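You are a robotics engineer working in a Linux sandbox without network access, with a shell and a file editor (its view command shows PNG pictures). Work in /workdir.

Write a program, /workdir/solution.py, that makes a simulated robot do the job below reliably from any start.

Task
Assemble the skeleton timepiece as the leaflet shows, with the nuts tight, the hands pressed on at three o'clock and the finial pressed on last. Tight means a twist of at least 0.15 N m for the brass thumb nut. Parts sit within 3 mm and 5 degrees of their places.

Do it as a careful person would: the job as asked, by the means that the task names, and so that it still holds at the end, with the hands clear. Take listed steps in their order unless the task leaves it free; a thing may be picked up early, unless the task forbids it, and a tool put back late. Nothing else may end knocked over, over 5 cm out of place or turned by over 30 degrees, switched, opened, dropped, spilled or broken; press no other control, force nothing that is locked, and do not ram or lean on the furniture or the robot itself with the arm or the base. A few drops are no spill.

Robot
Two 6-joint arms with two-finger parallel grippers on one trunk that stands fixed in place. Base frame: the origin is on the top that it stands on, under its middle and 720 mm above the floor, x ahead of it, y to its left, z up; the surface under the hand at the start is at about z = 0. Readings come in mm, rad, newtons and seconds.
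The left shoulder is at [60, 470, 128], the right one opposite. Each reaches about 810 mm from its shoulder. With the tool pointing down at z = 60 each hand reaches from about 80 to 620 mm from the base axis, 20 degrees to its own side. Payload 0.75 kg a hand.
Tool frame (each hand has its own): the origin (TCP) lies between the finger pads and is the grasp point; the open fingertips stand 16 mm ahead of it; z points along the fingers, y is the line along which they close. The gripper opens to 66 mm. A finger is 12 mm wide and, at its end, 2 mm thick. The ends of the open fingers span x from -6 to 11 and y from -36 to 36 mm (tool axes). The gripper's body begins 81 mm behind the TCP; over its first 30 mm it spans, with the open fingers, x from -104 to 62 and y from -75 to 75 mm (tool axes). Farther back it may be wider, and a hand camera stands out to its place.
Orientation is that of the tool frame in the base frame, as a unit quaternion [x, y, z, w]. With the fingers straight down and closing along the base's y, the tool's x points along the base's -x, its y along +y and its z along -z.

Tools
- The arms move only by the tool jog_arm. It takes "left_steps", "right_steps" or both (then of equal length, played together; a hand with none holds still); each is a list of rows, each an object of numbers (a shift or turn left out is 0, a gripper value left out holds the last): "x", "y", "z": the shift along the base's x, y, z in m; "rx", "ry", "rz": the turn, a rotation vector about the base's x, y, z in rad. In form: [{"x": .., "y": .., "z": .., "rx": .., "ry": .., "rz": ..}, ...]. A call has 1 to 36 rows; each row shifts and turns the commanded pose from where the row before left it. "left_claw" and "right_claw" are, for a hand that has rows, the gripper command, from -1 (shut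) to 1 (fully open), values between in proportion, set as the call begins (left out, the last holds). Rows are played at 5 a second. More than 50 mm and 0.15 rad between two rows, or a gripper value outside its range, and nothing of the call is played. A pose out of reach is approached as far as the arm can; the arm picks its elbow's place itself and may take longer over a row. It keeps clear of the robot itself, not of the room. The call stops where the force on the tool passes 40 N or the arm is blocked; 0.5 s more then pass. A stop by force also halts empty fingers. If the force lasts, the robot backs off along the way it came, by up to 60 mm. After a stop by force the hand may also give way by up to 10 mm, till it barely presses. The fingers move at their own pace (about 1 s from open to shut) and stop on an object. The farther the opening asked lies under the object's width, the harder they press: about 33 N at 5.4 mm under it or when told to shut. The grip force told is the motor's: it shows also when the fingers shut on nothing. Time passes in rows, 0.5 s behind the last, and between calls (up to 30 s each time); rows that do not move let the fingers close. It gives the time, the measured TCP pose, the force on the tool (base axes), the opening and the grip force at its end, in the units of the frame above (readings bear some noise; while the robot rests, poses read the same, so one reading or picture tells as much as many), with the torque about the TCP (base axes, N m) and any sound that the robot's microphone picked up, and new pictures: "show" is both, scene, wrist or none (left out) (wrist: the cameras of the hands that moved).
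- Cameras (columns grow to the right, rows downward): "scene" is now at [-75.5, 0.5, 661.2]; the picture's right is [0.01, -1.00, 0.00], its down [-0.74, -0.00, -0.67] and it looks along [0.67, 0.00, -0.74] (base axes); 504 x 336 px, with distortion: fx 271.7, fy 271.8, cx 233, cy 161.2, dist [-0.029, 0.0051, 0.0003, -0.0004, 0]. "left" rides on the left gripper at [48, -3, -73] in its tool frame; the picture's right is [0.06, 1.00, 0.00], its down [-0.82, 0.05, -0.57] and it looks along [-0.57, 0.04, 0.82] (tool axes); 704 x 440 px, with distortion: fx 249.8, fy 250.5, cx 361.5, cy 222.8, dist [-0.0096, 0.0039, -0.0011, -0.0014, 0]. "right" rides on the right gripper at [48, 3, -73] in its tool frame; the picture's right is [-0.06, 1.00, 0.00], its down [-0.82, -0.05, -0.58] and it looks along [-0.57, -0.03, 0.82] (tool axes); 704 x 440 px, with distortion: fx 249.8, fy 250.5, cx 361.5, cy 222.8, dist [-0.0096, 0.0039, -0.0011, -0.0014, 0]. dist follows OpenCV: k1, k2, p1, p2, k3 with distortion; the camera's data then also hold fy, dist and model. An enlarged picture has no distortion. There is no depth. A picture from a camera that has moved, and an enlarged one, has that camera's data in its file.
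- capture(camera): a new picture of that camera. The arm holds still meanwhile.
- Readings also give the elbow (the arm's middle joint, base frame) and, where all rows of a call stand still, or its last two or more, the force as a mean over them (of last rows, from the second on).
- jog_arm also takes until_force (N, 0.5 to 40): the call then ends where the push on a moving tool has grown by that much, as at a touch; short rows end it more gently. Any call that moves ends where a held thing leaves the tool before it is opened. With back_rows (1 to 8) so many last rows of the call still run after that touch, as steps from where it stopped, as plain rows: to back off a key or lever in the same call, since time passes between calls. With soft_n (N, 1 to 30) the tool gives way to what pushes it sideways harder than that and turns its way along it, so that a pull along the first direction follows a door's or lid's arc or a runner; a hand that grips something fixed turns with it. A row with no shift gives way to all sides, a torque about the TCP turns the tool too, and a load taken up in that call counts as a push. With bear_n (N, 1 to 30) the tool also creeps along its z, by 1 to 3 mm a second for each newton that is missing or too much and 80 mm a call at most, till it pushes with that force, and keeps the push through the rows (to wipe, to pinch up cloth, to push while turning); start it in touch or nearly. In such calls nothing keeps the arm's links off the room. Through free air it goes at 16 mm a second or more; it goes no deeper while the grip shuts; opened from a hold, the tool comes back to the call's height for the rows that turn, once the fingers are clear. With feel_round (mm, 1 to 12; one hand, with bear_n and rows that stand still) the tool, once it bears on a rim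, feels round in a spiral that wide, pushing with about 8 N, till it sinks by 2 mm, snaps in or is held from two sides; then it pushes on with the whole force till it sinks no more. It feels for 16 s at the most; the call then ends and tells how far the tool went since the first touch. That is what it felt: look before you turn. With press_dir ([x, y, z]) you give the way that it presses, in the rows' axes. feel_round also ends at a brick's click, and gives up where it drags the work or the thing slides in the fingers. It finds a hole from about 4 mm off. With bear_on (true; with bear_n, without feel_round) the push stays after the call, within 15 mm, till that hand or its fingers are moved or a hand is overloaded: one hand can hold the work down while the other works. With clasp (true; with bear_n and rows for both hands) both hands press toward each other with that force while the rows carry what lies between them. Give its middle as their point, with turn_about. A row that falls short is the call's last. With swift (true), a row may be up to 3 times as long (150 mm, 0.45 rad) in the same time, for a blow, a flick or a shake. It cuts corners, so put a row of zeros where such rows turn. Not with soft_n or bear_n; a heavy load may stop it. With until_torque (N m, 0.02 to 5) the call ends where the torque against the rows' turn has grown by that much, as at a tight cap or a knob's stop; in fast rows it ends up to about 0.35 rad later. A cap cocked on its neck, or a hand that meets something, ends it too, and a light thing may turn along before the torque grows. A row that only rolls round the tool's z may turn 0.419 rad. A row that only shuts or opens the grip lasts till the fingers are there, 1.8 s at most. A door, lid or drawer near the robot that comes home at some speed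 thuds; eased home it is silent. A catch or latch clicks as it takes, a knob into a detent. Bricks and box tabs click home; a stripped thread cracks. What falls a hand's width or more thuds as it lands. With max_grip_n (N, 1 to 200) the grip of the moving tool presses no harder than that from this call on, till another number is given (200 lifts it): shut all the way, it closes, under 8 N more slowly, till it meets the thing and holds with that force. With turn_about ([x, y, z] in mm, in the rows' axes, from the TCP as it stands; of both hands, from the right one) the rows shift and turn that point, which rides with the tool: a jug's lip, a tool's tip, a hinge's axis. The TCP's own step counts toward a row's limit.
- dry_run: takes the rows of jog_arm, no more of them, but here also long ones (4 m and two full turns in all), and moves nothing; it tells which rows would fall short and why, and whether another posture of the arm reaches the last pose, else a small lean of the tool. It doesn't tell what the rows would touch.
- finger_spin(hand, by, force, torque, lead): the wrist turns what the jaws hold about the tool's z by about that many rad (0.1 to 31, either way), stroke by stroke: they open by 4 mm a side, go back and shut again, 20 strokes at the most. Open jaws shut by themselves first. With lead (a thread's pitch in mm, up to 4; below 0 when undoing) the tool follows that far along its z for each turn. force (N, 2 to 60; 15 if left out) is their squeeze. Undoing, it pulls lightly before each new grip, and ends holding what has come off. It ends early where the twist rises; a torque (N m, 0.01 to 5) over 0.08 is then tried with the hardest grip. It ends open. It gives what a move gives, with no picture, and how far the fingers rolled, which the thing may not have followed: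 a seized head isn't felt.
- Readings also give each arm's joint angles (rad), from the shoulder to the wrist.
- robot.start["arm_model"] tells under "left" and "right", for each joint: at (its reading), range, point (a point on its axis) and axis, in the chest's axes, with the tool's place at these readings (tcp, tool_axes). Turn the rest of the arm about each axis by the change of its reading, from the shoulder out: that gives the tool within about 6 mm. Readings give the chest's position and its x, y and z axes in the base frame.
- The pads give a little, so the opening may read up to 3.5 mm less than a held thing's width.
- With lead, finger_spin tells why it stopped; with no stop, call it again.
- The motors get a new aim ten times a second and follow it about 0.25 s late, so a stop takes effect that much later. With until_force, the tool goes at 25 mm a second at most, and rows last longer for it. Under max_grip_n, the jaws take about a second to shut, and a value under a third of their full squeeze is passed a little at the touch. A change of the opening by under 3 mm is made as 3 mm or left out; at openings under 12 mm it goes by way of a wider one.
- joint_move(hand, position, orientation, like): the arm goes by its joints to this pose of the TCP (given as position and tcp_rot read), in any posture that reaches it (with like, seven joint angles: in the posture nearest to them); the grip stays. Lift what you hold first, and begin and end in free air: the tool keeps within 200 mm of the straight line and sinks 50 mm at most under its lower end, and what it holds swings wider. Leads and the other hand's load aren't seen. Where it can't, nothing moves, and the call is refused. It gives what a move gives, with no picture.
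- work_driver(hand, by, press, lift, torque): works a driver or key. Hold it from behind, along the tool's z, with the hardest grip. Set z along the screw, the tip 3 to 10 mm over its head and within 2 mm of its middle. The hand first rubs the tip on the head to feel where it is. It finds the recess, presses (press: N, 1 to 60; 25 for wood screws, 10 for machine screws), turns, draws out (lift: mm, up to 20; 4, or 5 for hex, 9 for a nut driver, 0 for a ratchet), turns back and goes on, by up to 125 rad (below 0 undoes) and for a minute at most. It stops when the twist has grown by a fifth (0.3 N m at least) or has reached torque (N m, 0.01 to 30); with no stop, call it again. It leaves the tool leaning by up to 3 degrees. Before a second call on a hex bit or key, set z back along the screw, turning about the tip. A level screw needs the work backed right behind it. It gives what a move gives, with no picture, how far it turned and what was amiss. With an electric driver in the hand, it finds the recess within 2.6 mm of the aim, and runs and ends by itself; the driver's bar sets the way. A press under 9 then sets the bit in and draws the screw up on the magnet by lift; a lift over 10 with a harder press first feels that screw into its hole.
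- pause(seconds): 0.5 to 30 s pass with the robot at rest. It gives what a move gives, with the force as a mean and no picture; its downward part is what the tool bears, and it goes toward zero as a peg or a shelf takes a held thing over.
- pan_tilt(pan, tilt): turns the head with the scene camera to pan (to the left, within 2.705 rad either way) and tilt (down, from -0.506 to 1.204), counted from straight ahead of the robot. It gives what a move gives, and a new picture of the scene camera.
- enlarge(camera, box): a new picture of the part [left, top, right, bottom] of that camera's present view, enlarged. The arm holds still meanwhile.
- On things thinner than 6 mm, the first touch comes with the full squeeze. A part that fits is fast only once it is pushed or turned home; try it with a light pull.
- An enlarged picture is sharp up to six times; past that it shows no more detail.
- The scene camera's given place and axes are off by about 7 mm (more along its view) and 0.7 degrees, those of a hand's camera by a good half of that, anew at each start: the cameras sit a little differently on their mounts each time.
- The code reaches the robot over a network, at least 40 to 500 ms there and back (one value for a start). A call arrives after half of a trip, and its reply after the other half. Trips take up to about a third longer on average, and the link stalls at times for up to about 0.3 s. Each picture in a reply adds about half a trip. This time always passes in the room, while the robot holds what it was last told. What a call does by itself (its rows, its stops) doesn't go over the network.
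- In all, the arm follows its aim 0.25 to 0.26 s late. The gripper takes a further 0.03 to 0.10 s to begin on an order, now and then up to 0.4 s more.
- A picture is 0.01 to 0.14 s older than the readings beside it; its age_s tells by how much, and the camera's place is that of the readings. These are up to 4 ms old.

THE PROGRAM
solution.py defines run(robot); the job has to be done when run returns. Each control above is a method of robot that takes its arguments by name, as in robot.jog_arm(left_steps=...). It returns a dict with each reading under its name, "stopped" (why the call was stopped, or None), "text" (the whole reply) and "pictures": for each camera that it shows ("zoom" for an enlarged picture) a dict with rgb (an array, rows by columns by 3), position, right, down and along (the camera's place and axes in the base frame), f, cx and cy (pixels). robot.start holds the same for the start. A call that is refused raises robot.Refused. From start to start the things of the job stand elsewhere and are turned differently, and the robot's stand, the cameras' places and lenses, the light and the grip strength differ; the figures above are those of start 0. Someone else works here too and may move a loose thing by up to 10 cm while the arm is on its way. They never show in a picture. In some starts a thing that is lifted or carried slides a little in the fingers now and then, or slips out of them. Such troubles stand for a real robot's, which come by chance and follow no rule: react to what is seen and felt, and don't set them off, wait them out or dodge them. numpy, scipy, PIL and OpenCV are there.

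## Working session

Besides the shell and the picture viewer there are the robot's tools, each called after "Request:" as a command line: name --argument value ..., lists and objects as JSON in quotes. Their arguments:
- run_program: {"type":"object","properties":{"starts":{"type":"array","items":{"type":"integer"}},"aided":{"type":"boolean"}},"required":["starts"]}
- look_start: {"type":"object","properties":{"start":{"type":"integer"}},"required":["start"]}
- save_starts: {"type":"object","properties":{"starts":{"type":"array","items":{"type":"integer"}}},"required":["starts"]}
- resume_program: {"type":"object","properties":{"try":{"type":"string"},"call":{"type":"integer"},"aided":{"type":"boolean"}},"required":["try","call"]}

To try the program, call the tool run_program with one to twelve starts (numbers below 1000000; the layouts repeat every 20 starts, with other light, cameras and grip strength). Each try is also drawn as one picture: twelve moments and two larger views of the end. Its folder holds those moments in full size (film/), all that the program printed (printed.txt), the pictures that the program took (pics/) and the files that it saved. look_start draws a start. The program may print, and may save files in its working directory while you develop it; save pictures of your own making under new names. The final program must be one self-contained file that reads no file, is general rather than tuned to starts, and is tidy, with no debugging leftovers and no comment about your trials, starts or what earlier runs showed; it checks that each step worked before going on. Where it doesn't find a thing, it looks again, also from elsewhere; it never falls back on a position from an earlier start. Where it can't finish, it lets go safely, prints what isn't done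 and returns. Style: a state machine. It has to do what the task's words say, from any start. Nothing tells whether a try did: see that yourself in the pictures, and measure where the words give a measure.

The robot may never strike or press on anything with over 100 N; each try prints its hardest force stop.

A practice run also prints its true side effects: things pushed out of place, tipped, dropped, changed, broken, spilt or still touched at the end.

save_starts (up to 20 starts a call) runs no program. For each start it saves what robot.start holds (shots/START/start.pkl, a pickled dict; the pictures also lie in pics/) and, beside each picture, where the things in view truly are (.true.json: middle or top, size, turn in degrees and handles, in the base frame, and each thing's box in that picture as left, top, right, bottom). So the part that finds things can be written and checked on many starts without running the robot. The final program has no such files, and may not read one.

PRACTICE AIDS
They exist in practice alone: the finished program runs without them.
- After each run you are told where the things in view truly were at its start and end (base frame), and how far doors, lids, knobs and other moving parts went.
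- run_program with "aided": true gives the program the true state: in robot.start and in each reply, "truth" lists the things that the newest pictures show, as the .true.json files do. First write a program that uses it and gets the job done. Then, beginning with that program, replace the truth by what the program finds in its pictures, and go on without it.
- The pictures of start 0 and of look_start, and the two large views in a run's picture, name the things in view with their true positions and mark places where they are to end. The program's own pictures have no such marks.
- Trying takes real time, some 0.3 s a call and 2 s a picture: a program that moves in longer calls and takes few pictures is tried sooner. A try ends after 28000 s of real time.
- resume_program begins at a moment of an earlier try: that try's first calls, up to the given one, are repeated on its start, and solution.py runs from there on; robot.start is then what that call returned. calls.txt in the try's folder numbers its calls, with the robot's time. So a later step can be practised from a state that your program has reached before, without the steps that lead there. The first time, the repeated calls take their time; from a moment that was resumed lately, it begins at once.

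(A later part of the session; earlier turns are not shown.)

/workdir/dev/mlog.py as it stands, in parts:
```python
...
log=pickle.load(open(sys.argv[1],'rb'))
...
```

```bash
cd /workdir; cat src/*.py
```

```text
"""Assembles the skeleton timepiece with two arms and their hand cameras.

Lengths are in mm and angles in rad; a pose is a 4 x 4 matrix in the base frame.
The program is a state machine (class Job, at the end of the file).
"""
import cv2
import numpy as np
from scipy.spatial.transform import Rotation

rad = np.radians
EX, EY, EZ = np.eye(3)


# ---------------------------------------------------------------- geometry

def unit(v):
    v = np.asarray(v, float)
    return v / np.maximum(np.linalg.norm(v, axis=-1, keepdims=True), 1e-12)


def cross(a, b):
    a, b = np.asarray(a, float), np.asarray(b, float)
    return a[..., [1, 2, 0]] * b[..., [2, 0, 1]] - a[..., [2, 0, 1]] * b[..., [1, 2, 0]]


def rot(v):
    return cv2.Rodrigues(np.asarray(v, float))[0]


def rotvec(R):
    return Rotation.from_matrix(R[:3, :3]).as_rotvec()


def pose(p=(0, 0, 0), R=None):
    T = np.eye(4)
    T[:3, 3] = p
    if R is not None:
        T[:3, :3] = R
    return T


def turn(v):
    return pose(R=rot(v))


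def inv(T):
    return pose(-T[:3, :3].T @ T[:3, 3], T[:3, :3].T)


def apply(T, X):
    return np.asarray(X, float) @ T[:3, :3].T + T[:3, 3]


def square_up(M):
    u, _, v = np.linalg.svd(np.asarray(M, float))
    return u @ v


def wrap(a):
    return (a + np.pi) % (2 * np.pi) - np.pi


def angle(a, b):
    return float(np.arccos(np.clip(unit(a) @ unit(b), -1, 1)))


def heading(v):
    return float(np.arctan2(v[1], v[0]))


def swing(a, b):
    """The shortest rotation that takes direction a to direction b."""
    axis = cross(a, b)
    if np.linalg.norm(axis) < 1e-9:
        axis = cross(a, EX if abs(unit(a)[0]) < 0.9 else EY)
    return rot(unit(axis) * angle(a, b))


def moved(T, twist, pivot):
    """T turned about a pivot by twist[:3], then shifted by twist[3:]."""
    R = rot(twist[:3])
    return pose(R @ (T[:3, 3] - pivot) + pivot + twist[3:], R @ T[:3, :3])


def ring(r, z, n, phase=0.0):
    a = (np.arange(n) + phase) * 2 * np.pi / n
    return np.c_[r * np.cos(a), r * np.sin(a), np.full(n, float(z))]


# ------------------------------------------------------------------ shapes
# A shape is a list of solids. Each solid tells where its edges lie as seen from
# an eye (points and tangents), which points it hides, and how to paint it.

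class Round:
    """A cylinder or cone on the z axis through `at`, with or without a bore."""

    def __init__(self, colour, z0, z1, r0, r1=None, bore=0.0, edges="tbwi", at=(0, 0)):
        self.colour, self.z0, self.z1, self.bore, self.use = colour, z0, z1, bore, edges
        self.r0, self.r1 = r0, r0 if r1 is None else r1
        self.at = np.array([at[0], at[1], 0.0])

    def edges(self, eye):
        """The edges named in `use`: top rim, bottom rim, wall outline, inner rims."""
        eye = eye - self.at
        circles = [(self.r1, self.z1)] * ("t" in self.use) + [(self.r0, self.z0)] * ("b" in self.use)
        if self.bore and "i" in self.use:
            circles += [(self.bore, self.z1 if eye[2] > self.z0 else self.z0)]
        found = []
        for r, z in circles:
            X = ring(r, z, int(np.clip(3 * r + 16, 16, 64)), 0.3)
            found.append((X + self.at, unit(cross(EZ, X))))
        slope = (self.r1 - self.r0) / (self.z1 - self.z0)
        cosine = (self.r0 + slope * (eye[2] - self.z0)) / max(np.hypot(eye[0], eye[1]), 1e-6)
        if "w" in self.use and abs(cosine) < 0.98:
            n = int(np.clip((self.z1 - self.z0) / 1.5, 2, 14))
            s = (np.arange(n)[:, None] + 0.5) / n
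            for side in (-1, 1):
                a = heading(eye) + side * np.arccos(cosine)
                out = np.array([np.cos(a), np.sin(a), 0])
                A, B = out * self.r0 + EZ * self.z0, out * self.r1 + EZ * self.z1
                found.append((A + s * (B - A) + self.at, np.tile(side * unit(B - A), (n, 1))))
        return found

    def hides(self, X, eye, margin):
        X, d = X - self.at, eye - X
        dz = np.where(np.abs(d[:, 2]) < 1e-6, 1e-6, d[:, 2])
        ta, tb = (self.z0 - margin - X[:, 2]) / dz, (self.z1 + margin - X[:, 2]) / dz
        lo, hi = np.maximum(np.minimum(ta, tb), 0), np.minimum(np.maximum(ta, tb), 1)
        slope = (self.r1 - self.r0) / (self.z1 - self.z0)
        r, dr = self.r0 + margin + slope * (X[:, 2] - self.z0), slope * dz
        a = d[:, 0] ** 2 + d[:, 1] ** 2 - dr ** 2
        b = X[:, 0] * d[:, 0] + X[:, 1] * d[:, 1] - r * dr
        t = np.stack([lo, hi, np.clip(-b / np.where(a > 1e-9, a, 1e-9), lo, hi)])
        rho = np.hypot(X[:, 0] + t * d[:, 0], X[:, 1] + t * d[:, 1])
        return (lo < hi) & (rho < r + t * dr).any(0) & (rho[:2].max(0) > self.bore - margin)

    def corners(self, n=20):
        return np.vstack([ring(self.r0, self.z0, n), ring(self.r1, self.z1, n)]) + self.at


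class Slab:
    """A convex outline (counter-clockwise), drawn out from z0 to z1."""
    bore = 0.0

    def __init__(self, colour, z0, z1, outline, step=1.5):
        self.colour, self.z0, self.z1, self.step = colour, z0, z1, step
        self.outline = np.c_[np.array(outline, float), np.zeros(len(outline))]
        self.sides = np.roll(self.outline, -1, axis=0) - self.outline
        self.normals = unit(cross(self.sides, EZ))

    def edges(self, eye):
        found = []
        for A, side in zip(self.outline, self.sides):
            n = max(1, int(np.linalg.norm(side) / self.step))
            X = A + side * (np.arange(n)[:, None] + 0.5) / n
            found += [(X + EZ * z, np.tile(unit(side), (n, 1))) for z in (self.z0, self.z1)]
        return found

    def hides(self, X, eye, margin):
        N = np.vstack([self.normals, EZ, -EZ])
        limit = np.r_[(self.normals * self.outline).sum(1), self.z1, -self.z0] + margin
        rate, room = (eye - X) @ N.T, limit - X @ N.T
        t = room / np.where(np.abs(rate) < 1e-9, 1e-9, rate)
        lo, hi = np.where(rate < -1e-9, t, 0).max(1), np.where(rate >= -1e-9, t, 1).min(1)
        return np.maximum(lo, 0) < np.minimum(hi, 1)

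    def corners(self, n=0):
        return np.vstack([self.outline + EZ * self.z0, self.outline + EZ * self.z1])


class Marks:
    """Fixed edges that hide nothing, such as the teeth on a wheel's upper face."""
    colour = None

    def __init__(self, X, tangents):
        self.found = [(np.array(X, float), unit(tangents))]

    def edges(self, eye):
        return self.found

    def hides(self, X, eye, margin):
        return np.zeros(len(X), bool)


def teeth(count, z, profile):
    """Marks for `count` teeth; profile lists (radius, part of the pitch) round one tooth."""
    r, a = np.array(profile, float).T
    a = ((np.arange(count)[:, None] + a) * 2 * np.pi / count).ravel()
    P = np.c_[np.tile(r, count) * np.cos(a), np.tile(r, count) * np.sin(a), np.full(len(a), z)]
    sides = np.roll(P, -1, axis=0) - P
    return Marks(P + sides / 2, sides)


def hidden(solids, T, X, eye, margin):
    """Which of the points X (base frame) the solids at pose T hide from the eye."""
    back = inv(T)
    X, eye = apply(back, X), apply(back, eye)
    mask = np.zeros(len(X), bool)
    for solid in solids:
        mask |= solid.hides(X, eye, margin)
    return mask


def visible_edges(solids, T, eye):
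    """Edge points and tangents of a shape, in its own frame, that the eye can see."""
    local = apply(inv(T), eye)
    found = [edge for solid in solids for edge in solid.edges(local)]
    X, tangents = np.vstack([e[0] for e in found]), np.vstack([e[1] for e in found])
    seen = ~hidden(solids, np.eye(4), X, local, -0.06)
    return X[seen], tangents[seen]


# ---------------------------------------------------------------- pictures

class Picture:
    """A picture with its lens and the best known pose of its camera."""

    def __init__(self, data, camera):
        self.rgb = np.asarray(data["rgb"])
        self.camera = camera
        self.f = np.array([data["f"], data.get("fy", data["f"])], float)
        self.centre = np.array([data["cx"], data["cy"]], float)
        self.dist = data.get("dist")
        self.size = np.array(self.rgb.shape[1::-1])
        self.blocked = np.zeros(self.rgb.shape[:2], np.uint8)
        self.tone = cv2.GaussianBlur(np.sqrt(self.rgb.astype(np.float32) + 12) * 20, (0, 0), 0.9)
        self.slopes = {}

    @property
    def eye(self):
        return self.camera[:3, 3]

    def project(self, X):
        X = (np.asarray(X, float) - self.eye) @ self.camera[:3, :3]
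        depth = np.maximum(X[..., 2], 1.0)
        x, y = X[..., 0] / depth, X[..., 1] / depth
        if self.dist is not None:
            k1, k2, p1, p2 = self.dist[:4]
            r = np.minimum(x * x + y * y, 4.0)
            k = 1 + k1 * r + k2 * r * r
            x, y = x * k + 2 * p1 * x * y + p2 * (r + 2 * x * x), y * k + p1 * (r + 2 * y * y) + 2 * p2 * x * y
        return np.stack([x, y], -1) * self.f + self.centre

    def rays(self, uv):
        xy = (np.atleast_2d(uv).astype(float) - self.centre) / self.f
        if self.dist is not None:
            xy = cv2.undistortPoints(xy[:, None], np.eye(3), np.array(self.dist, float))[:, 0]
        return unit(np.c_[xy, np.ones(len(xy))] @ self.camera[:3, :3].T)

    def on_level(self, uv, z):
        rays = self.rays(uv)
        return self.eye + rays * ((z - self.eye[2]) / np.minimum(rays[:, 2], -0.05))[:, None]

    def scale(self, point):
        """Pixels per mm at a point."""
        return self.f[0] / max((point - self.eye) @ self.camera[:3, 2], 10.0)

    def shows(self, uv, border=3):
        inside = ((uv > border) & (uv < self.size - 1 - border)).all(-1)
        index = np.clip(np.round(uv), 0, self.size - 1).astype(int)
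        return inside & (self.blocked[index[..., 1], index[..., 0]] == 0)

    def block(self, corners):
        """Leaves out the part of the picture that a convex body covers."""
        hull = cv2.convexHull(np.clip(self.project(corners), -2e4, 2e4).astype(np.int32))
        cv2.fillConvexPoly(self.blocked, hull, 1)

    def sample(self, image, uv):
        uv = uv.astype(np.float32)
        return cv2.remap(image, uv[..., 0], uv[..., 1], cv2.INTER_LINEAR, borderMode=cv2.BORDER_REPLICATE)

    def slope(self, step):
        """Edge directions (as doubled angles, saturating with contrast) at 1 / step of the size."""
        if step not in self.slopes:
            small = cv2.GaussianBlur(self.tone, (0, 0), 0.6 * step)[::step, ::step]
            gx, gy = (cv2.Sobel(small, cv2.CV_32F, i, 1 - i, scale=0.125) for i in (1, 0))
            c, s = (gx * gx - gy * gy).sum(2), 2 * (gx * gy).sum(2)
            power = np.hypot(c, s) + 1e-6
            gain = (self.blocked[::step, ::step] == 0) / (np.sqrt(power) * (np.sqrt(power) + 5))
            self.slopes[step] = np.dstack([c * gain, s * gain]).astype(np.float32)
        return self.slopes[step]

    def nearest_edges(self, uv, normals, reach, contrast=None):
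        """For each point, the offset along its normal to the likeliest edge, and that edge's strength."""
        k = np.arange(-reach - 1.5, reach + 1.51, 0.5)
        line = uv[:, None] + k[None, :, None] * normals[:, None]
        side = 1.2 * normals[:, None, ::-1] * [-1, 1]
        before, middle, after = (self.sample(self.tone, line + o * side) for o in (-1, 0, 1))
        profile = (before + middle + after) / 3
        change = profile[:, 2:] - profile[:, :-2]
        g = np.linalg.norm(change, axis=2)
        if contrast is not None:
            signed = np.maximum(np.einsum("nkc,nc->nk", change, contrast), 0)
            g = np.where(contrast.any(1)[:, None], signed, g)
        askew = np.linalg.norm(after - before, axis=2)[:, 2:-2] / 2.4
        k, inner = k[2:-2], g[:, 1:-1]
        peak = (inner >= g[:, :-2]) & (inner >= g[:, 2:]) & (askew < 0.8 * inner)
        merit = np.where(peak, inner / (inner + 12) * np.exp(-0.5 * (k / (0.7 * reach)) ** 2), 0)
        i, j = np.arange(len(uv)), merit.argmax(1)
        a, b, c = g[i, j], g[i, j + 1], g[i, j + 2]
        offset = k[j] + np.clip(0.25 * (a - c) / np.minimum(a - 2 * b + c, -1e-6), -0.3, 0.3)
        return offset, np.where(merit[i, j] > 0, b, 0)


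class Outline:
    """The edges that a shape at pose T should show in one picture."""

    def __init__(self, picture, solids, T, screens=()):
        X, tangents = visible_edges(solids, T, picture.eye)
        X, tangents = apply(T, X), tangents @ T[:3, :3].T
        uv = picture.project(X)
        seen = picture.shows(uv)
        for other, where in screens:
            seen[seen] = ~hidden(other, where, X[seen], picture.eye, 0.8)
        self.X, self.uv = X[seen], uv[seen]
        along = unit(picture.project(self.X + 0.05 * tangents[seen]) - self.uv)
        self.normals = along[:, ::-1] * [-1, 1]
        self.picture = picture

    def best_shift(self, reach, step):
        """The shift in pixels, within reach, that lays the outline on edges, and how well it does."""
        if len(self.uv) < 8:
            return np.zeros(2), -1.0
        field = self.picture.slope(step)
        n = int(np.ceil(reach / step))
        field = cv2.copyMakeBorder(field, n + 1, n + 1, n + 1, n + 1, cv2.BORDER_CONSTANT)
        doubled = np.c_[self.normals[:, 0] ** 2 - self.normals[:, 1] ** 2, 2 * self.normals.prod(1)].astype(np.float32)
        total = np.zeros((2 * n + 1, 2 * n + 1), np.float32)
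        for (u, v), d in zip(np.round(self.uv / step).astype(int) + 1, doubled):
            total += field[v:v + 2 * n + 1, u:u + 2 * n + 1] @ d
        v, u = np.unravel_index(total.argmax(), total.shape)
        return (np.array([u, v]) - n) * float(step), float(total[v, u]) / (len(self.uv) + 10)

    def measure(self, reach, pivot):
        """Offsets to the picture's edges (pixels), their weights, and their rates under a twist."""
        picture = self.picture
        if len(self.uv) == 0:
            return np.zeros(0), np.zeros(0), np.zeros((0, 6))
        offset, strength = picture.nearest_edges(self.uv, self.normals, reach)
        weight = np.where(strength > 2.5, strength / (strength + 6), 0)
        rate = np.stack([((picture.project(self.X + 0.01 * e) - self.uv) * self.normals).sum(1) * 100
                         for e in (EX, EY, EZ)], 1)
        return offset, weight, np.c_[cross(self.X - pivot, rate), rate]


class Fit:
    """A shape's pose as fitted to edges, the share of its outline that met one, and its information matrix."""

    def __init__(self, T, support, information, pivot, count):
        self.T, self.support, self.information, self.pivot, self.count = T, support, information, pivot, count


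def stiffness(turns, shifts, axes=np.eye(3)):
    """The information matrix of a prior with these deviations about and along the given axes."""
    frame = np.kron(np.eye(2), axes)
    return frame @ np.diag(1 / np.r_[np.ones(3) * turns, np.ones(3) * shifts] ** 2) @ frame.T


def fit_edges(pictures, solids, T, centre, prior, reaches, screens=(), expected=None):
    """Refines the pose T of a shape so that its edges lie on those in the pictures.

    `centre` is the point of the shape that it turns about, `prior` holds it near the
    pose `expected`, and `reaches` lists how far edges are sought in each round (pixels).
    """
    expected = T if expected is None else expected
    for reach in reaches:
        pivot = apply(T, centre)
        measured = [Outline(p, solids, T, screens).measure(reach, pivot) for p in pictures]
        offset, weight, J = (np.concatenate(m) for m in zip(*measured))
        error = np.r_[rotvec(T[:3, :3] @ expected[:3, :3].T), pivot - apply(expected, centre)]
        twist = np.zeros(6)
        for spread in (max(reach / 2, 0.8), max(reach / 4, 0.6), max(reach / 6, 0.5)):
            w = weight / (1 + ((J @ twist - offset) / spread) ** 2) ** 2 / (1 + spread ** 2)
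            information = J.T @ (J * w[:, None])
            twist = np.linalg.solve(information + prior, J.T @ (w * offset) - prior @ error)
        T = moved(T, twist, pivot)
    support = ((weight > 0) * np.exp(-0.5 * (J @ twist - offset) ** 2)).sum() / (len(offset) + 5)
    return Fit(T, float(support), information, apply(T, centre), len(offset))


def seek_edges(picture, solids, guesses, centre, prior, reach, screens=(), keep=3, expected=None):
    """Slides each guessed pose across the view by up to `reach` mm, and refines the best few."""
    scale = picture.scale(apply(guesses[0], centre))
    step = int(np.clip(round(0.35 * scale), 1, 4))
    ranked = []
    for T in guesses:
        shift, merit = Outline(picture, solids, T, screens).best_shift(reach * scale, step)
        point = apply(T, centre)
        ray = picture.rays(picture.project(point) + shift)[0]
        ranked.append((merit, pose(picture.eye + ray * np.linalg.norm(point - picture.eye) - point) @ T))
    ranked.sort(key=lambda item: -item[0])
    reaches = (2 + 1.5 * step, 2 + step, 3, 2, 2)
    fits = [fit_edges([picture], solids, T, centre, prior, reaches, screens, expected) for _, T in ranked[:keep]]
    return max(fits, key=lambda fit: fit.support)
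```

```bash
cd /workdir; cat dev/kin.py dev/parts0.py dev/lib0.py dev/geo2.py dev/mlog.py dev/build.py
```

```text
import numpy as np, pickle, cv2
from scipy.spatial.transform import Rotation as Rot
def rot(v): return cv2.Rodrigues(np.asarray(v,float))[0]
def logr(R): return Rot.from_matrix(R).as_rotvec()
J6=[0,1,3,4,5,6]
class Kin:
    def __init__(s,start,side):
        m=start['arm_model'][side]; c=np.array(start['chest position'])
        s.q0=np.array(m['at'])[J6]; s.P=np.array(m['point'])[J6]+c; A=np.array(m['axis'])[J6]; s.A=A/np.linalg.norm(A,axis=1)[:,None]
        s.p=np.array(m['tcp'])+c; u,_,v=np.linalg.svd(np.array(m['tool_axes']).T); s.R=u@v
    def fk(s,q,full=False):
        R=np.eye(3); t=np.zeros(3); PP=[];AA=[]
        for j in range(6):
            PP.append(R@s.P[j]+t); AA.append(R@s.A[j])
            Rj=rot(s.A[j]*(q[j]-s.q0[j])); t=t+R@(s.P[j]-Rj@s.P[j]); R=R@Rj
        p=R@s.p+t
        if full: return p,R@s.R,np.array(PP),np.array(AA)
        return p,R@s.R
    def jac(s,q):
        p,R,P,A=s.fk(q,True); return np.r_[np.cross(A,p-P).T,A.T]
    def ik(s,p,R,q):
        q=np.array(q,float)
        for i in range(30):
            p1,R1=s.fk(q); e=np.r_[p-p1,logr(R@R1.T)]
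            d=np.linalg.solve(s.jac(q),e); q+=d*min(1,0.3/np.abs(d).max())
            if np.abs(d).max()<1e-7: break
        return q
if __name__=='__main__':
    st=pickle.load(open('shots/0/start.pkl','rb')); log=pickle.load(open('runs/008_start0/log.pkl','rb'))
    for e in log[1:72:6]:
        s=e['side']; k=Kin(st,s); r=e['read']; q=np.array(r[s+'_joint angles'])[J6]; p,R=k.fk(q)
        Rr=Rot.from_quat(r[s+'_tcp_rot']).as_matrix(); pic=e['pic']; Rc=np.c_[pic['right'],pic['down'],pic['along']]
        print(e['tag'],(p-r[s+'_position']).round(1),np.degrees(logr(R@Rr.T)).round(2),(Rr.T@(pic['position']-r[s+'_position'])).round(1),np.degrees(logr(Rr.T@Rc)).round(2))
import sys; sys.path.insert(0,'/workdir/dev')
from sol import *
import pickle, kin
from scipy.optimize import least_squares
np.set_printoptions(suppress=True,linewidth=170,precision=2)
st=pickle.load(open('/workdir/shots/0/start.pkl','rb'))
CAL={'left':[0.41,0.27,-0.32,-1.59,0.81,1.03,5.76,-3.51,-1.85,-0.04,0.19,0.01],'right':[-1.08,0.1,-0.28,2.47,0.81,-2.03,-1.68,5.46,-0.72,-0.38,0.36,-0.04]}
MOUNT={'left':pose([47.6,-3.9,-73.2],rot(rad([-28.15,-26.48,83.72]))),'right':pose([48.1,2.8,-72.9],rot(rad([-26.95,-28.55,90.28])))}
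def mkpic(e):
    s=e['side']; p=e['pic']; k=kin.Kin(st,s); x=np.array(CAL[s])
    C=pose(p['position'],square_up(np.c_[p['right'],p['down'],p['along']])); T=C@inv(MOUNT[s])
    q=k.ik(T[:3,3],T[:3,:3],np.array(e['read'][s+'_joint angles'])[kin.J6])
    T=pose(*k.fk(q+rad(x[:6]))); return Picture(p,T@pose(x[6:9],None)@pose(MOUNT[s][:3,3],rot(rad(x[9:12]))@MOUNT[s][:3,:3]))
def overlay(pic,solids,T,sc=1,screens=()):
    im=cv2.resize(pic.rgb[:440,:,::-1],None,fx=sc,fy=sc,interpolation=cv2.INTER_CUBIC)
    for p in Outline(pic,solids,T,screens).uv: cv2.circle(im,tuple(np.round(((p+.5)*sc-.5)*4).astype(int)),4,(255,0,255),-1,cv2.LINE_AA,2)
    return im
LOG={e['tag']:e for e in pickle.load(open('/workdir/runs/007_start0/log.pkl','rb'))}
POS=dict(barrel=(544,378,29),center=(367,378,32),third=(466,286,32),fourth=(447,178,32),escape=(366,255,32),anchor=(331,197,32))
if __name__=='__main__':
    tube=[Round('steel',30,44,6,bore=2.6,edges='twi')]
    out={}; ims=[]
    for n,c in POS.items():
        for v in('top','side'):
            pic=mkpic(LOG[n+'_'+v]); R=np.eye(3)
            if n=='barrel': R=swing(EZ,[0.26,0.2,0.945])
            T=pose(np.array(c)-R@[0,0,22],R)
            G=[moved(T,np.r_[0,0,0,unit(T[:3,3]-pic.eye)*d],T[:3,3]) for d in(-4,0,4)]
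            f=seek_edges(pic,tube,G,np.array([0,0,44.]),stiffness(0.15 if n=='barrel' else 0.004,5),7)
            print(n,v,apply(f.T,[0,0,22])-c,f.T[:3,2],round(f.support,2)); out[n,v]=f.T
            if v=='top':
                g=np.arange(-32,32,.16); X=np.stack(np.meshgrid(g,g,indexing='ij'),-1); h=dict(barrel=14,center=18,third=22,fourth=26,escape=30,anchor=30)[n]
                ims.append(pic.sample(pic.rgb,pic.project(apply(f.T,np.dstack([X,X[...,0]*0+h]))))[:,:,::-1])
    pickle.dump(out,open('/workdir/dev/p0.pkl','wb'))
    cv2.imwrite('/workdir/view/m.png',np.vstack([np.hstack(ims[:3]),np.hstack(ims[3:])]))
import numpy as np, cv2, os, time, pickle
from scipy.spatial.transform import Rotation as Rot
DOWN=np.diag([-1.,1,-1])
def rot(v): return Rot.from_rotvec(v).as_matrix()
def ori(yaw=0,pitch=0,roll=0):
    return rot([0,0,np.radians(yaw)])@rot([np.radians(roll),0,0])@rot([0,-np.radians(pitch),0])@DOWN
class Arm:
    def __init__(s,robot,side,log):
        s.robot=robot; s.side=side; s.r=robot.start; s.log=log
        s.cp,s.cR=s.pose()
    def pose(s):
        return np.array(s.r[s.side+'_position'],float),Rot.from_quat(s.r[s.side+'_tcp_rot']).as_matrix()
    def jog(s,rows,claw=None,**kw):
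        st=[dict(x=float(r[0])/1e3,y=float(r[1])/1e3,z=float(r[2])/1e3,rx=float(r[3]),ry=float(r[4]),rz=float(r[5])) for r in rows]
        kw[s.side+'_steps']=st
        if claw is not None: kw[s.side+'_claw']=claw
        s.r=s.robot.jog_arm(**kw)
        for r in rows:
            s.cp=s.cp+np.array(r[:3]); s.cR=rot(r[3:])@s.cR
        return s.r
    def goto(s,p,R=None,still=2,step=35,**kw):
        R=s.cR if R is None else R
        d=np.array(p,float)-s.cp; w=Rot.from_matrix(R@s.cR.T).as_rotvec()
        n=int(max(1,np.ceil(np.linalg.norm(d)/step),np.ceil(np.linalg.norm(w)/0.14)))
        return s.jog([np.r_[d,w]/n]*n+[np.zeros(6)]*still,**kw)
    def err(s):
        p,R=s.pose()
        return np.round(p-s.cp,1),np.round(np.degrees(Rot.from_matrix(R@s.cR.T).as_rotvec()),2)
    def shot(s,box=None,tag=''):
        if box is None:
            r=s.robot.capture(camera=s.side); p=r['pictures'][s.side]
        else:
            r=s.robot.enlarge(camera=s.side,box=[int(b) for b in box]); p=r['pictures']['zoom']
        s.log.append(dict(tag=tag,side=s.side,box=box,pic=p,read={k:v for k,v in s.r.items() if k not in('pictures','arm_model')}))
        return p
CAM={'left':(np.array([48,-3,-73.]),),'right':(np.array([48,3,-73.]),)}
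def proj(pic,P):
    P=np.atleast_2d(P)-pic['position']
    x,y,z=P@pic['right'],P@pic['down'],P@pic['along']
    return np.c_[pic['f']*x/z+pic['cx'],pic.get('fy',pic['f'])*y/z+pic['cy']]
def boxat(uv,zoom):
    w=704/zoom; h=440/zoom
    x=np.clip(uv[0]-w/2,0,704-w); y=np.clip(uv[1]-h/2,0,440-h)
    return [int(x),int(y),int(x)+int(w),int(y)+int(h)]
def look(A,P,yaw,pitch,dist,zoom,tag,elev=15,full=False):
    """camera sees P at 'elev' deg from tool z"""
    R=ori(yaw,pitch)
    e=np.radians(elev)
    ray=R@np.array([-np.sin(e),0,np.cos(e)])
    cam=np.array(P,float)-dist*ray
    p=cam-R@CAM[A.side][0]
    A.goto(p,R,still=3,show='wrist')
    pic=A.r['pictures'][A.side]
    if full: A.log.append(dict(tag=tag+'_full',side=A.side,box=None,pic=pic,read={k:v for k,v in A.r.items() if k not in('pictures','arm_model')}))
    return A.shot(boxat(proj(pic,P)[0],zoom),tag)
import sys; sys.path.insert(0,'dev')
from vis0 import *
import scipy.sparse as sp
log=pickle.load(open('runs/008_start0/log.pkl','rb'))
# geometry in base frame, start 0
G=dict(hx=72.5,hy=135,r=2.5,zb=24,bx=66.5,by=129,zt=26,px=396,r4=2,r6=3,bellx=456,belly=-50,y0=114,y1=73,y2=35,y3=2,y4=-27,y5=-53,y6=-79,y7=-110,h=66,hc=126,hs=90,hb=98,rt4=1.2,rt6=2.2)
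names=list(G); 
def cyl_sil(A,B,r,C,n,side):
    A,B=np.array(A,float),np.array(B,float); a=(B-A)/np.linalg.norm(B-A)
    v=C-A; v=v-a*(v@a); d=np.linalg.norm(v); v/=d; w=np.cross(a,v)
    o=v*r/d+side*w*np.sqrt(1-(r/d)**2)
    return A+(B-A)*np.linspace(0,1,n)[:,None]+r*o, np.tile(a,(n,1))
def model(g,C,C0):
    X=[];T=[];K=[];O=[]
    c=np.array([418.,0,0])
    for ax,sg in ((0,-1),(0,1),(1,-1),(1,1)):
        o=np.zeros(3); o[ax]=sg; t=np.zeros(3); t[1-ax]=1
        h=(g['hx'],g['hy']); b=(g['bx'],g['by'])
        out=(C0-c)@o>(72.5,135)[ax]
        z=10+g['r'] if out else g['zb']-g['r']
        n=30 if ax==0 else 18
        A=c+o*(h[ax]-g['r'])-t*((72.5,135)[1-ax]-8)+[0,0,z]; B=A+2*t*((72.5,135)[1-ax]-8)
        side=np.sign(np.cross(t,C0-A)@o)
        x,tt=cyl_sil(A,B,g['r'],C,n,side)
        if out or (C0[2]-36)/abs((C0-c)@o-(72.5,135)[ax])>0.7:
            X.append(x);T.append(np.cross([0,0,1],o)+0*tt);K+=[0]*n
        out=(C0-c)@o>(67.5,130)[ax]
        if out or (C0[2]-36)/abs((C0-c)@o-(72.5,135)[ax])>0.9:
            A=c+o*b[ax]-t*((67.5,130)[1-ax]-5)+[0,0,g['zb'] if out else g['zt']]
            X.append(A+t*np.linspace(0,2*((67.5,130)[1-ax]-5),n)[:,None]);T.append(np.tile(np.cross([0,0,1],o),(n,1)));K+=[1]*n
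    pins=[(g['px'],g['y%d'%i],g['r6'] if i in(0,7) else g['r4'],g['hs'] if i in(0,7) else g['hc'] if i==2 else g['h'],g['rt6'] if i in(0,7) else g['rt4']) for i in range(8)]+[(g['bellx'],g['belly'],g['r6'],g['hb'],g['rt6'])]
    for i,(x,y,r,h,rt) in enumerate(pins):
        for side in(-1,1):
            a,b=cyl_sil([x,y,40],[x,y,h-(12 if i in(0,7,8) else 3)],r,C,8,side); X.append(a);T.append(b);K+=[2]*8
        v=np.array([396 if i<8 else 456,[118,75,37,3,-27,-54,-81,-108,-51][i],90])-C0
        if np.hypot(v[0],v[1])>0.8*abs(v[2]):
            th=np.arctan2(v[1],v[0])+np.array([-.5,0,.5])
            X.append(np.c_[x+rt*np.cos(th),y+rt*np.sin(th),th*0+h]);T.append(np.c_[-np.sin(th),np.cos(th),th*0]);K+=[3]*3
            th=th+np.pi
            X.append(np.c_[x+r*np.cos(th),y+r*np.sin(th),th*0+g['zt']]);T.append(np.c_[-np.sin(th),np.cos(th),th*0]);K+=[4]*3
    return np.vstack(X),np.vstack(T),np.array(K)
def coarse(p):
    im=p.im+4; warm=np.log(im[...,0]/im[...,2]); 
    s=np.clip(warm/0.25,-1,1)*(im.sum(2)>110)
    s=cv2.GaussianBlur(s.astype(np.float32),(0,0),p.f/250)
    def ring(hx,hy,z): 
        t=np.linspace(-1,1,20); return np.vstack([np.c_[418+sg*hx+0*t,t*hy,z+0*t] for sg in(-1,1)]+[np.c_[418+t[::2]*hx,sg*hy+0*t[::2],z+0*t[::2]] for sg in(-1,1)])
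    I=ring(68,131,26); O=ring(80,143,18)
    best=None
    def score(W):
        Rs=Rot.from_rotvec(W).as_matrix()@p.R0
        def val(X):
            uv=p.pcam(np.einsum('nj,kji->kni',X-p.C0,Rs)); u=np.round(uv[...,0]).astype(int); v=np.round(uv[...,1]).astype(int)
            ok=(u>=0)&(u<p.w)&(v>=0)&(v<p.h)
            return (s[np.clip(v,0,p.h-1),np.clip(u,0,p.w-1)]*ok).sum(1)
        return val(I)-val(O)
    g=np.radians(np.arange(-7,7.1,0.7)); W=np.stack(np.meshgrid(g,g,g),-1).reshape(-1,3)
    w=W[score(W).argmax()]; p.R=rot(w)@p.R0
def assoc(p,g,rad):
    X,T,K=model(g,p.C,p.C)
    uv=p.proj(X); t=p.proj(X+0.1*T)-uv; t/=np.linalg.norm(t,axis=1)[:,None]; n=np.c_[-t[:,1],t[:,0]]
    F=np.zeros((len(K),3)); F[K==0]=[-.7,0,.7]; F[K==1]=[0,-.7,.7]
    off,ok=p.search(uv,n,rad,F)
    if len(uv): 
        u=np.clip(np.round(uv).astype(int),0,[p.w-1,p.h-1]); ok&=p.im[u[:,1],u[:,0]].sum(1)>110
    p.A=(uv+off[:,None]*n,n,ok,p.C.copy(),K)
def res(p,g,x,kinds):
    m,n,ok,C0,K=p.A
    C=p.C+x[3:]; X,_,_=model(g,C,C0)
    return (((p.proj(X,rot(x[:3])@p.R,C)-m)*n).sum(1)*(ok&np.isin(K,kinds)))
def fit(p,g,rads,kinds,sc=0.7):
    for rad in rads:
        assoc(p,g,rad)
        r=least_squares(lambda x:np.r_[res(p,g,x,kinds),(p.C+x[3:]-p.C0)/15],np.zeros(6),loss='cauchy',f_scale=max(sc,rad/6),x_scale=[.01]*3+[1]*3,max_nfev=12)
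        p.R=rot(r.x[:3])@p.R; p.C=p.C+r.x[3:]
def joint(P,g,free,kinds,rad,sc):
    for p in P: assoc(p,g,rad)
    for it in range(4):
        H=np.zeros((len(free),len(free))); b=np.zeros(len(free)); S=[]
        for p in P:
            r=res(p,g,np.zeros(6),kinds); w=1/(1+(r/sc)**2)
            Jp=np.stack([(res(p,g,np.eye(6)[i]*(1e-5 if i<3 else 1e-3),kinds)-r)/(1e-5 if i<3 else 1e-3) for i in range(6)],1)
            Jg=np.stack([(res(p,{**g,k:g[k]+1e-3},np.zeros(6),kinds)-r)/1e-3 for k in free],1)
            A=np.linalg.inv(Jp.T@(Jp*w[:,None])+1e-3*np.eye(6)); B=Jp.T@(Jg*w[:,None]); c=Jp.T@(w*r)
            H+=Jg.T@(Jg*w[:,None])-B.T@A@B; b+=Jg.T@(w*r)-B.T@A@c; S.append((A,B,c))
        d=-np.linalg.solve(H+0.05*np.eye(len(free)),b)
        for k,v in zip(free,d): g[k]+=v
        for p,(A,B,c) in zip(P,S):
            x=-A@(c+B@d); p.R=rot(x[:3])@p.R; p.C=p.C+x[3:]
if __name__=='__main__':
    P=[]
    for e in log:
        if e['tag'].endswith('_plate'):
            p=Pic(e['pic']); p.tag=e['tag']; p.read=e['read']; p.side=e['side']; coarse(p); fit(p,G,[16,10,6],[0,1]); P.append(p)
    for p in P: print(p.tag,(p.C-p.C0).round(1),np.degrees(Rot.from_matrix(p.R@p.R0.T).as_rotvec()).round(2))
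    pickle.dump((P,G),open('dev/geo2.pkl','wb')); ims=[draw(P[i],P[i].proj(model(G,P[i].C,P[i].C)[0]),1)[:440] for i in (0,4,7,22)]; cv2.imwrite('view/m.png',np.vstack([np.hstack(ims[:2]),np.hstack(ims[2:])])); sys.exit()
    print(G)
    joint(P,G,['zb','r','bx','by','zt'],[0,1],3,.5)
    print({k:round(v,2) for k,v in G.items()})
    ims=[]
    for p in P:
        r=res(p,G,np.zeros(6),[0,1]); r=r[r!=0]
        print(p.tag,(p.C-p.C0).round(1),np.degrees(Rot.from_matrix(p.R@p.R0.T).as_rotvec()).round(2),len(r),np.median(abs(r)).round(2))
    pickle.dump((P,G),open('dev/geo2.pkl','wb'))
    for i in (0,4,7,22): ims.append(draw(P[i],P[i].proj(model(G,P[i].C,P[i].C)[0]),1)[:440])
    cv2.imwrite('view/m.png',np.vstack([np.hstack(ims[:2]),np.hstack(ims[2:])]))
import pickle,sys,numpy as np,cv2
log=pickle.load(open(sys.argv[1],'rb'))
pat=sys.argv[2].split(',')
cols=int(sys.argv[3]); w=int(sys.argv[4])
ims=[]
for e in log:
    if any((p[:-1]==e['tag'][-len(p)+1:] if p.endswith('$') else p in e['tag']) for p in pat):
        im=e['pic']['rgb'][:,:,::-1].copy()
        if len(sys.argv)>5: 
            c=int(sys.argv[5]); im=im[:440,352-c:352+c]
        im=cv2.resize(im,(w,int(w*440/im.shape[1])),interpolation=cv2.INTER_AREA)
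        cv2.putText(im,e['tag'],(3,14),0,0.5,(0,255,255),1)
        ims.append(im)
while len(ims)%cols: ims.append(ims[0]*0)
cv2.imwrite('/workdir/view/m.png',np.vstack([np.hstack(ims[i:i+cols]) for i in range(0,len(ims),cols)]))
import glob,sys
src=''.join(open(f).read() for f in sorted(glob.glob('/workdir/src/*.py')))
open('/workdir/dev/sol.py','w').write(src)
if len(sys.argv)>1: open('/workdir/solution.py','w').write(src)
```

View /workdir/start0/pics/000_scene.png

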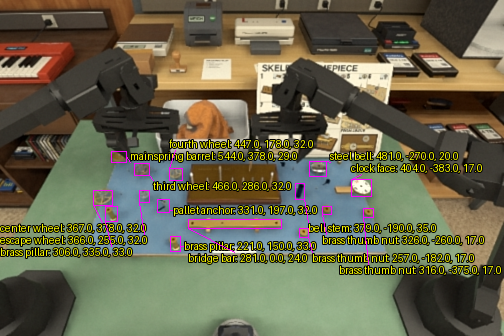

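```bash
cd /workdir; rm dev/geo2.pkl dev/geo3.pkl; python dev/mlog.py runs/007_start0/log.pkl _top,_side 6 280 220; python -c "
import pickle
for e in pickle.load(open('runs/007_start0/log.pkl','rb')): print(e['tag'],e['side'],e['box'],round(e['pic']['f']))
"; cat shots/0/pics/*scene*.true.json | head -c 5000
```

```text
barrel_top left [303, 47, 420, 120] 1499
barrel_side left [295, 113, 412, 186] 1501
center_top left [303, 47, 420, 120] 1499
center_side left [298, 103, 415, 176] 1501
third_top left [301, 49, 418, 122] 1499
third_side left [296, 110, 413, 183] 1501
fourth_top left [301, 47, 418, 120] 1499
fourth_side left [295, 113, 412, 186] 1501
escape_top left [300, 46, 417, 119] 1499
escape_side left [297, 106, 414, 179] 1501
anchor_top left [299, 46, 416, 119] 1499
anchor_side left [297, 106, 414, 179] 1501
pillar_top left [301, 47, 418, 120] 1499
pillar_side left [297, 103, 414, 176] 1501
nut_top_full right None 250
nut_top right [305, 39, 422, 112] 1498
nut_side right [307, 102, 424, 175] 1500
dial_top_full right None 250
dial_top right [303, 51, 420, 124] 1499
dial_side right [308, 100, 425, 173] 1500
stem_top_full right None 250
stem_top right [311, 46, 428, 119] 1498
stem_side right [309, 109, 426, 182] 1501
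bell_top_full right None 250
bell_top right [305, 49, 422, 122] 1498
bell_side right [310, 109, 427, 182] 1501
hour_top_full right None 250
hour_top right [303, 49, 420, 122] 1499
hour_side right [311, 116, 428, 189] 1501
finial_top_full right None 250
finial_top right [305, 49, 422, 122] 1498
finial_side right [310, 109, 427, 182] 1501
minute_top_full right None 250
minute_top right [304, 50, 421, 123] 1499
minute_side right [310, 104, 427, 177] 1501
{"time_s": 0.0, "things": [{"name": "mainspring barrel", "centre": [544.0, 378.0, 29.0], "size": [59.0, 59.0, 44.0], "yaw": -170.0, "tilt": 19, "foot_top_z": [-3.0, 61.0], "box": [111, 151, 126, 162]}, {"name": "center wheel", "centre": [367.0, 378.0, 32.0], "size": [53.0, 53.0, 44.0], "yaw": -173.0, "tilt": 0, "foot_top_z": [10.0, 54.0], "box": [93, 190, 112, 205]}, {"name": "third wheel", "centre": [466.0, 286.0, 32.0], "size": [45.0, 45.0, 44.0], "yaw": 130.0, "tilt": 0, "foot_top_z": [10.0, 54.0], "box": [134, 163, 149, 175]}, {"name": "fourth wheel", "centre": [447.0, 178.0, 32.0], "size": [39.0, 39.0, 44.0], "yaw": 26.0, "tilt": 0, "foot_top_z": [10.0, 54.0], "box": [169, 168, 182, 180]}, {"name": "escape wheel", "centre": [366.0, 255.0, 32.0], "size": [29.0, 29.0, 44.0], "yaw": -90.0, "tilt": 0, "foot_top_z": [10.0, 54.0], "box": [139, 190, 149, 202]}, {"name": "pallet anchor", "centre": [331.0, 197.0, 32.0], "size": [25.0, 39.0, 44.0], "yaw": -90.0, "tilt": 0, "foot_top_z": [10.0, 54.0], "box": [157, 199, 169, 212]}, {"name": "brass pillar", "centre": [306.0, 335.0, 33.0], "size": [18.0, 18.0, 45.0], "yaw": -90.0, "tilt": 0, "foot_top_z": [10.0, 55.0], "box": [105, 206, 117, 221]}, {"name": "brass pillar", "centre": [221.0, 150.0, 33.0], "size": [18.0, 18.0, 45.0], "yaw": 66.0, "tilt": 0, "foot_top_z": [10.0, 55.0],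 "box": [170, 236, 180, 251]}, {"name": "bridge bar", "centre": [281.0, 0.0, 24.0], "size": [248.0, 20.0, 8.0], "yaw": -90.0, "tilt": 0, "foot_top_z": [20.0, 28.0], "box": [188, 219, 281, 228]}, {"name": "clock face", "centre": [404.0, -383.0, 17.0], "size": [56.0, 56.0, 13.0], "yaw": -66.0, "tilt": 0, "foot_top_z": [10.0, 23.0], "box": [351, 179, 371, 196]}, {"name": "bell stem", "centre": [379.0, -190.0, 35.0], "size": [16.0, 16.0, 50.0], "yaw": -122.0, "tilt": 0, "foot_top_z": [10.0, 60.0], "box": [295, 183, 304, 199]}, {"name": "steel bell", "centre": [481.0, -270.0, 20.0], "size": [52.0, 52.0, 20.0], "yaw": -90.0, "tilt": 0, "foot_top_z": [10.0, 30.0], "box": [309, 161, 326, 176]}, {"name": "brass thumb nut", "centre": [257.0, -182.0, 17.0], "size": [23.0, 23.0, 13.0], "yaw": 125.0, "tilt": 0, "foot_top_z": [10.0, 23.0], "box": [299, 228, 308, 237]}, {"name": "brass thumb nut", "centre": [326.0, -260.0, 17.0], "size": [23.0, 23.0, 13.0], "yaw": -90.0, "tilt": 0, "foot_top_z": [10.0, 23.0], "box": [322, 206, 331, 214]}, {"name": "brass thumb nut", "centre": [316.0, -375.0, 17.0], "size": [23.0, 23.0, 13.0], "yaw": 177.0, "tilt": 0, "foot_top_z": [10.0, 23.0], "box": [363, 208, 373, 217]}, {"name": "short hour pointer", "centre": [506.0, -158.0, 15.0], "size": [23.0, 12.0, 10.0], "yaw": 28.0, "tilt": 0, "foot_top_z": [10.0, 20.0]}]}
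```

View /workdir/view/m.png

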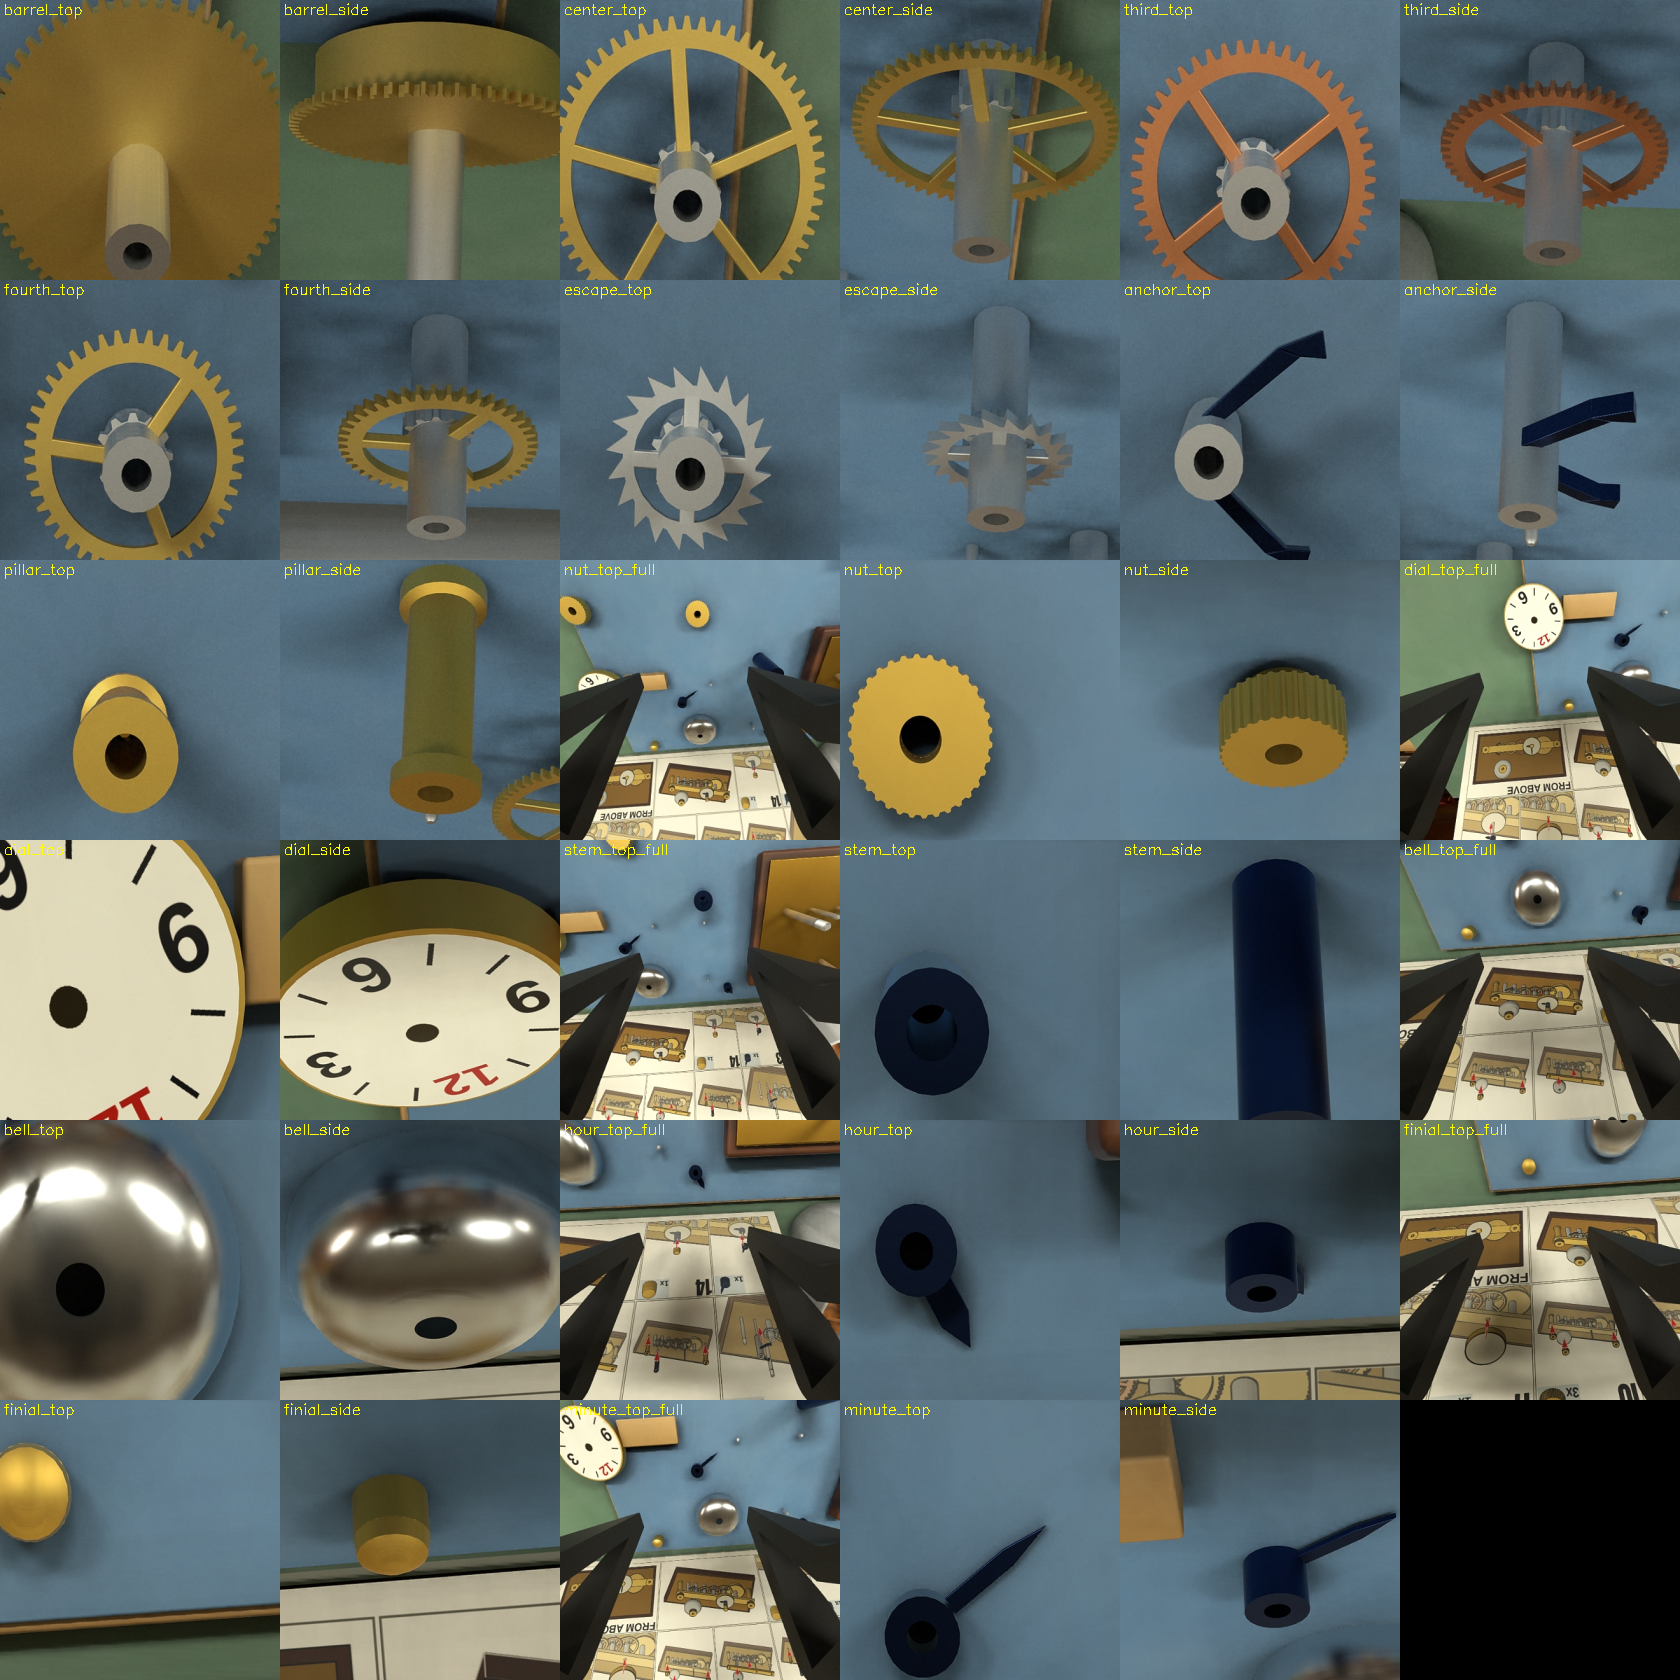

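```bash
cd /workdir; python -c "
import pickle
for e in pickle.load(open('runs/009_start0/log.pkl','rb')): print(e['tag'],e['side'],e['box'],round(e['pic']['f']),e['pic']['rgb'].shape,e['read'][e['side']+'_grip_width'])
"; python dev/mlog.py runs/009_start0/log.pkl own 3 560
```

```text
side_open right [148, 0, 562, 258] 423 (442, 704, 3) 65.9
side_openz right [264, 22, 440, 132] 996 (442, 704, 3) 65.9
front_open right [148, 0, 562, 258] 423 (442, 704, 3) 65.9
front_openz right [264, 22, 440, 132] 996 (442, 704, 3) 65.9
own1 left None 250 (440, 704, 3) 65.9
ownz1 left [230, 120, 480, 276] 701 (442, 704, 3) 65.9
own0.5 left None 250 (440, 704, 3) 50.0
ownz0.5 left [230, 120, 480, 276] 701 (442, 704, 3) 50.0
own0 left None 250 (440, 704, 3) 33.0
ownz0 left [230, 120, 480, 276] 701 (442, 704, 3) 33.0
own-0.4 left None 250 (440, 704, 3) 20.0
ownz-0.4 left [230, 120, 480, 276] 701 (442, 704, 3) 20.0
own-0.6 left None 250 (440, 704, 3) 13.0
ownz-0.6 left [230, 120, 480, 276] 701 (442, 704, 3) 13.0
front_part right [149, 0, 563, 258] 423 (442, 704, 3) 65.9
front_partz right [265, 22, 441, 132] 996 (442, 704, 3) 65.9
own-1 left None 250 (440, 704, 3) 0.0
ownz-1 left [230, 120, 480, 276] 701 (442, 704, 3) 0.0
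diag_shut right [150, 0, 564, 258] 423 (442, 704, 3) 65.9
diag_shutz right [265, 22, 441, 132] 996 (442, 704, 3) 65.9
```

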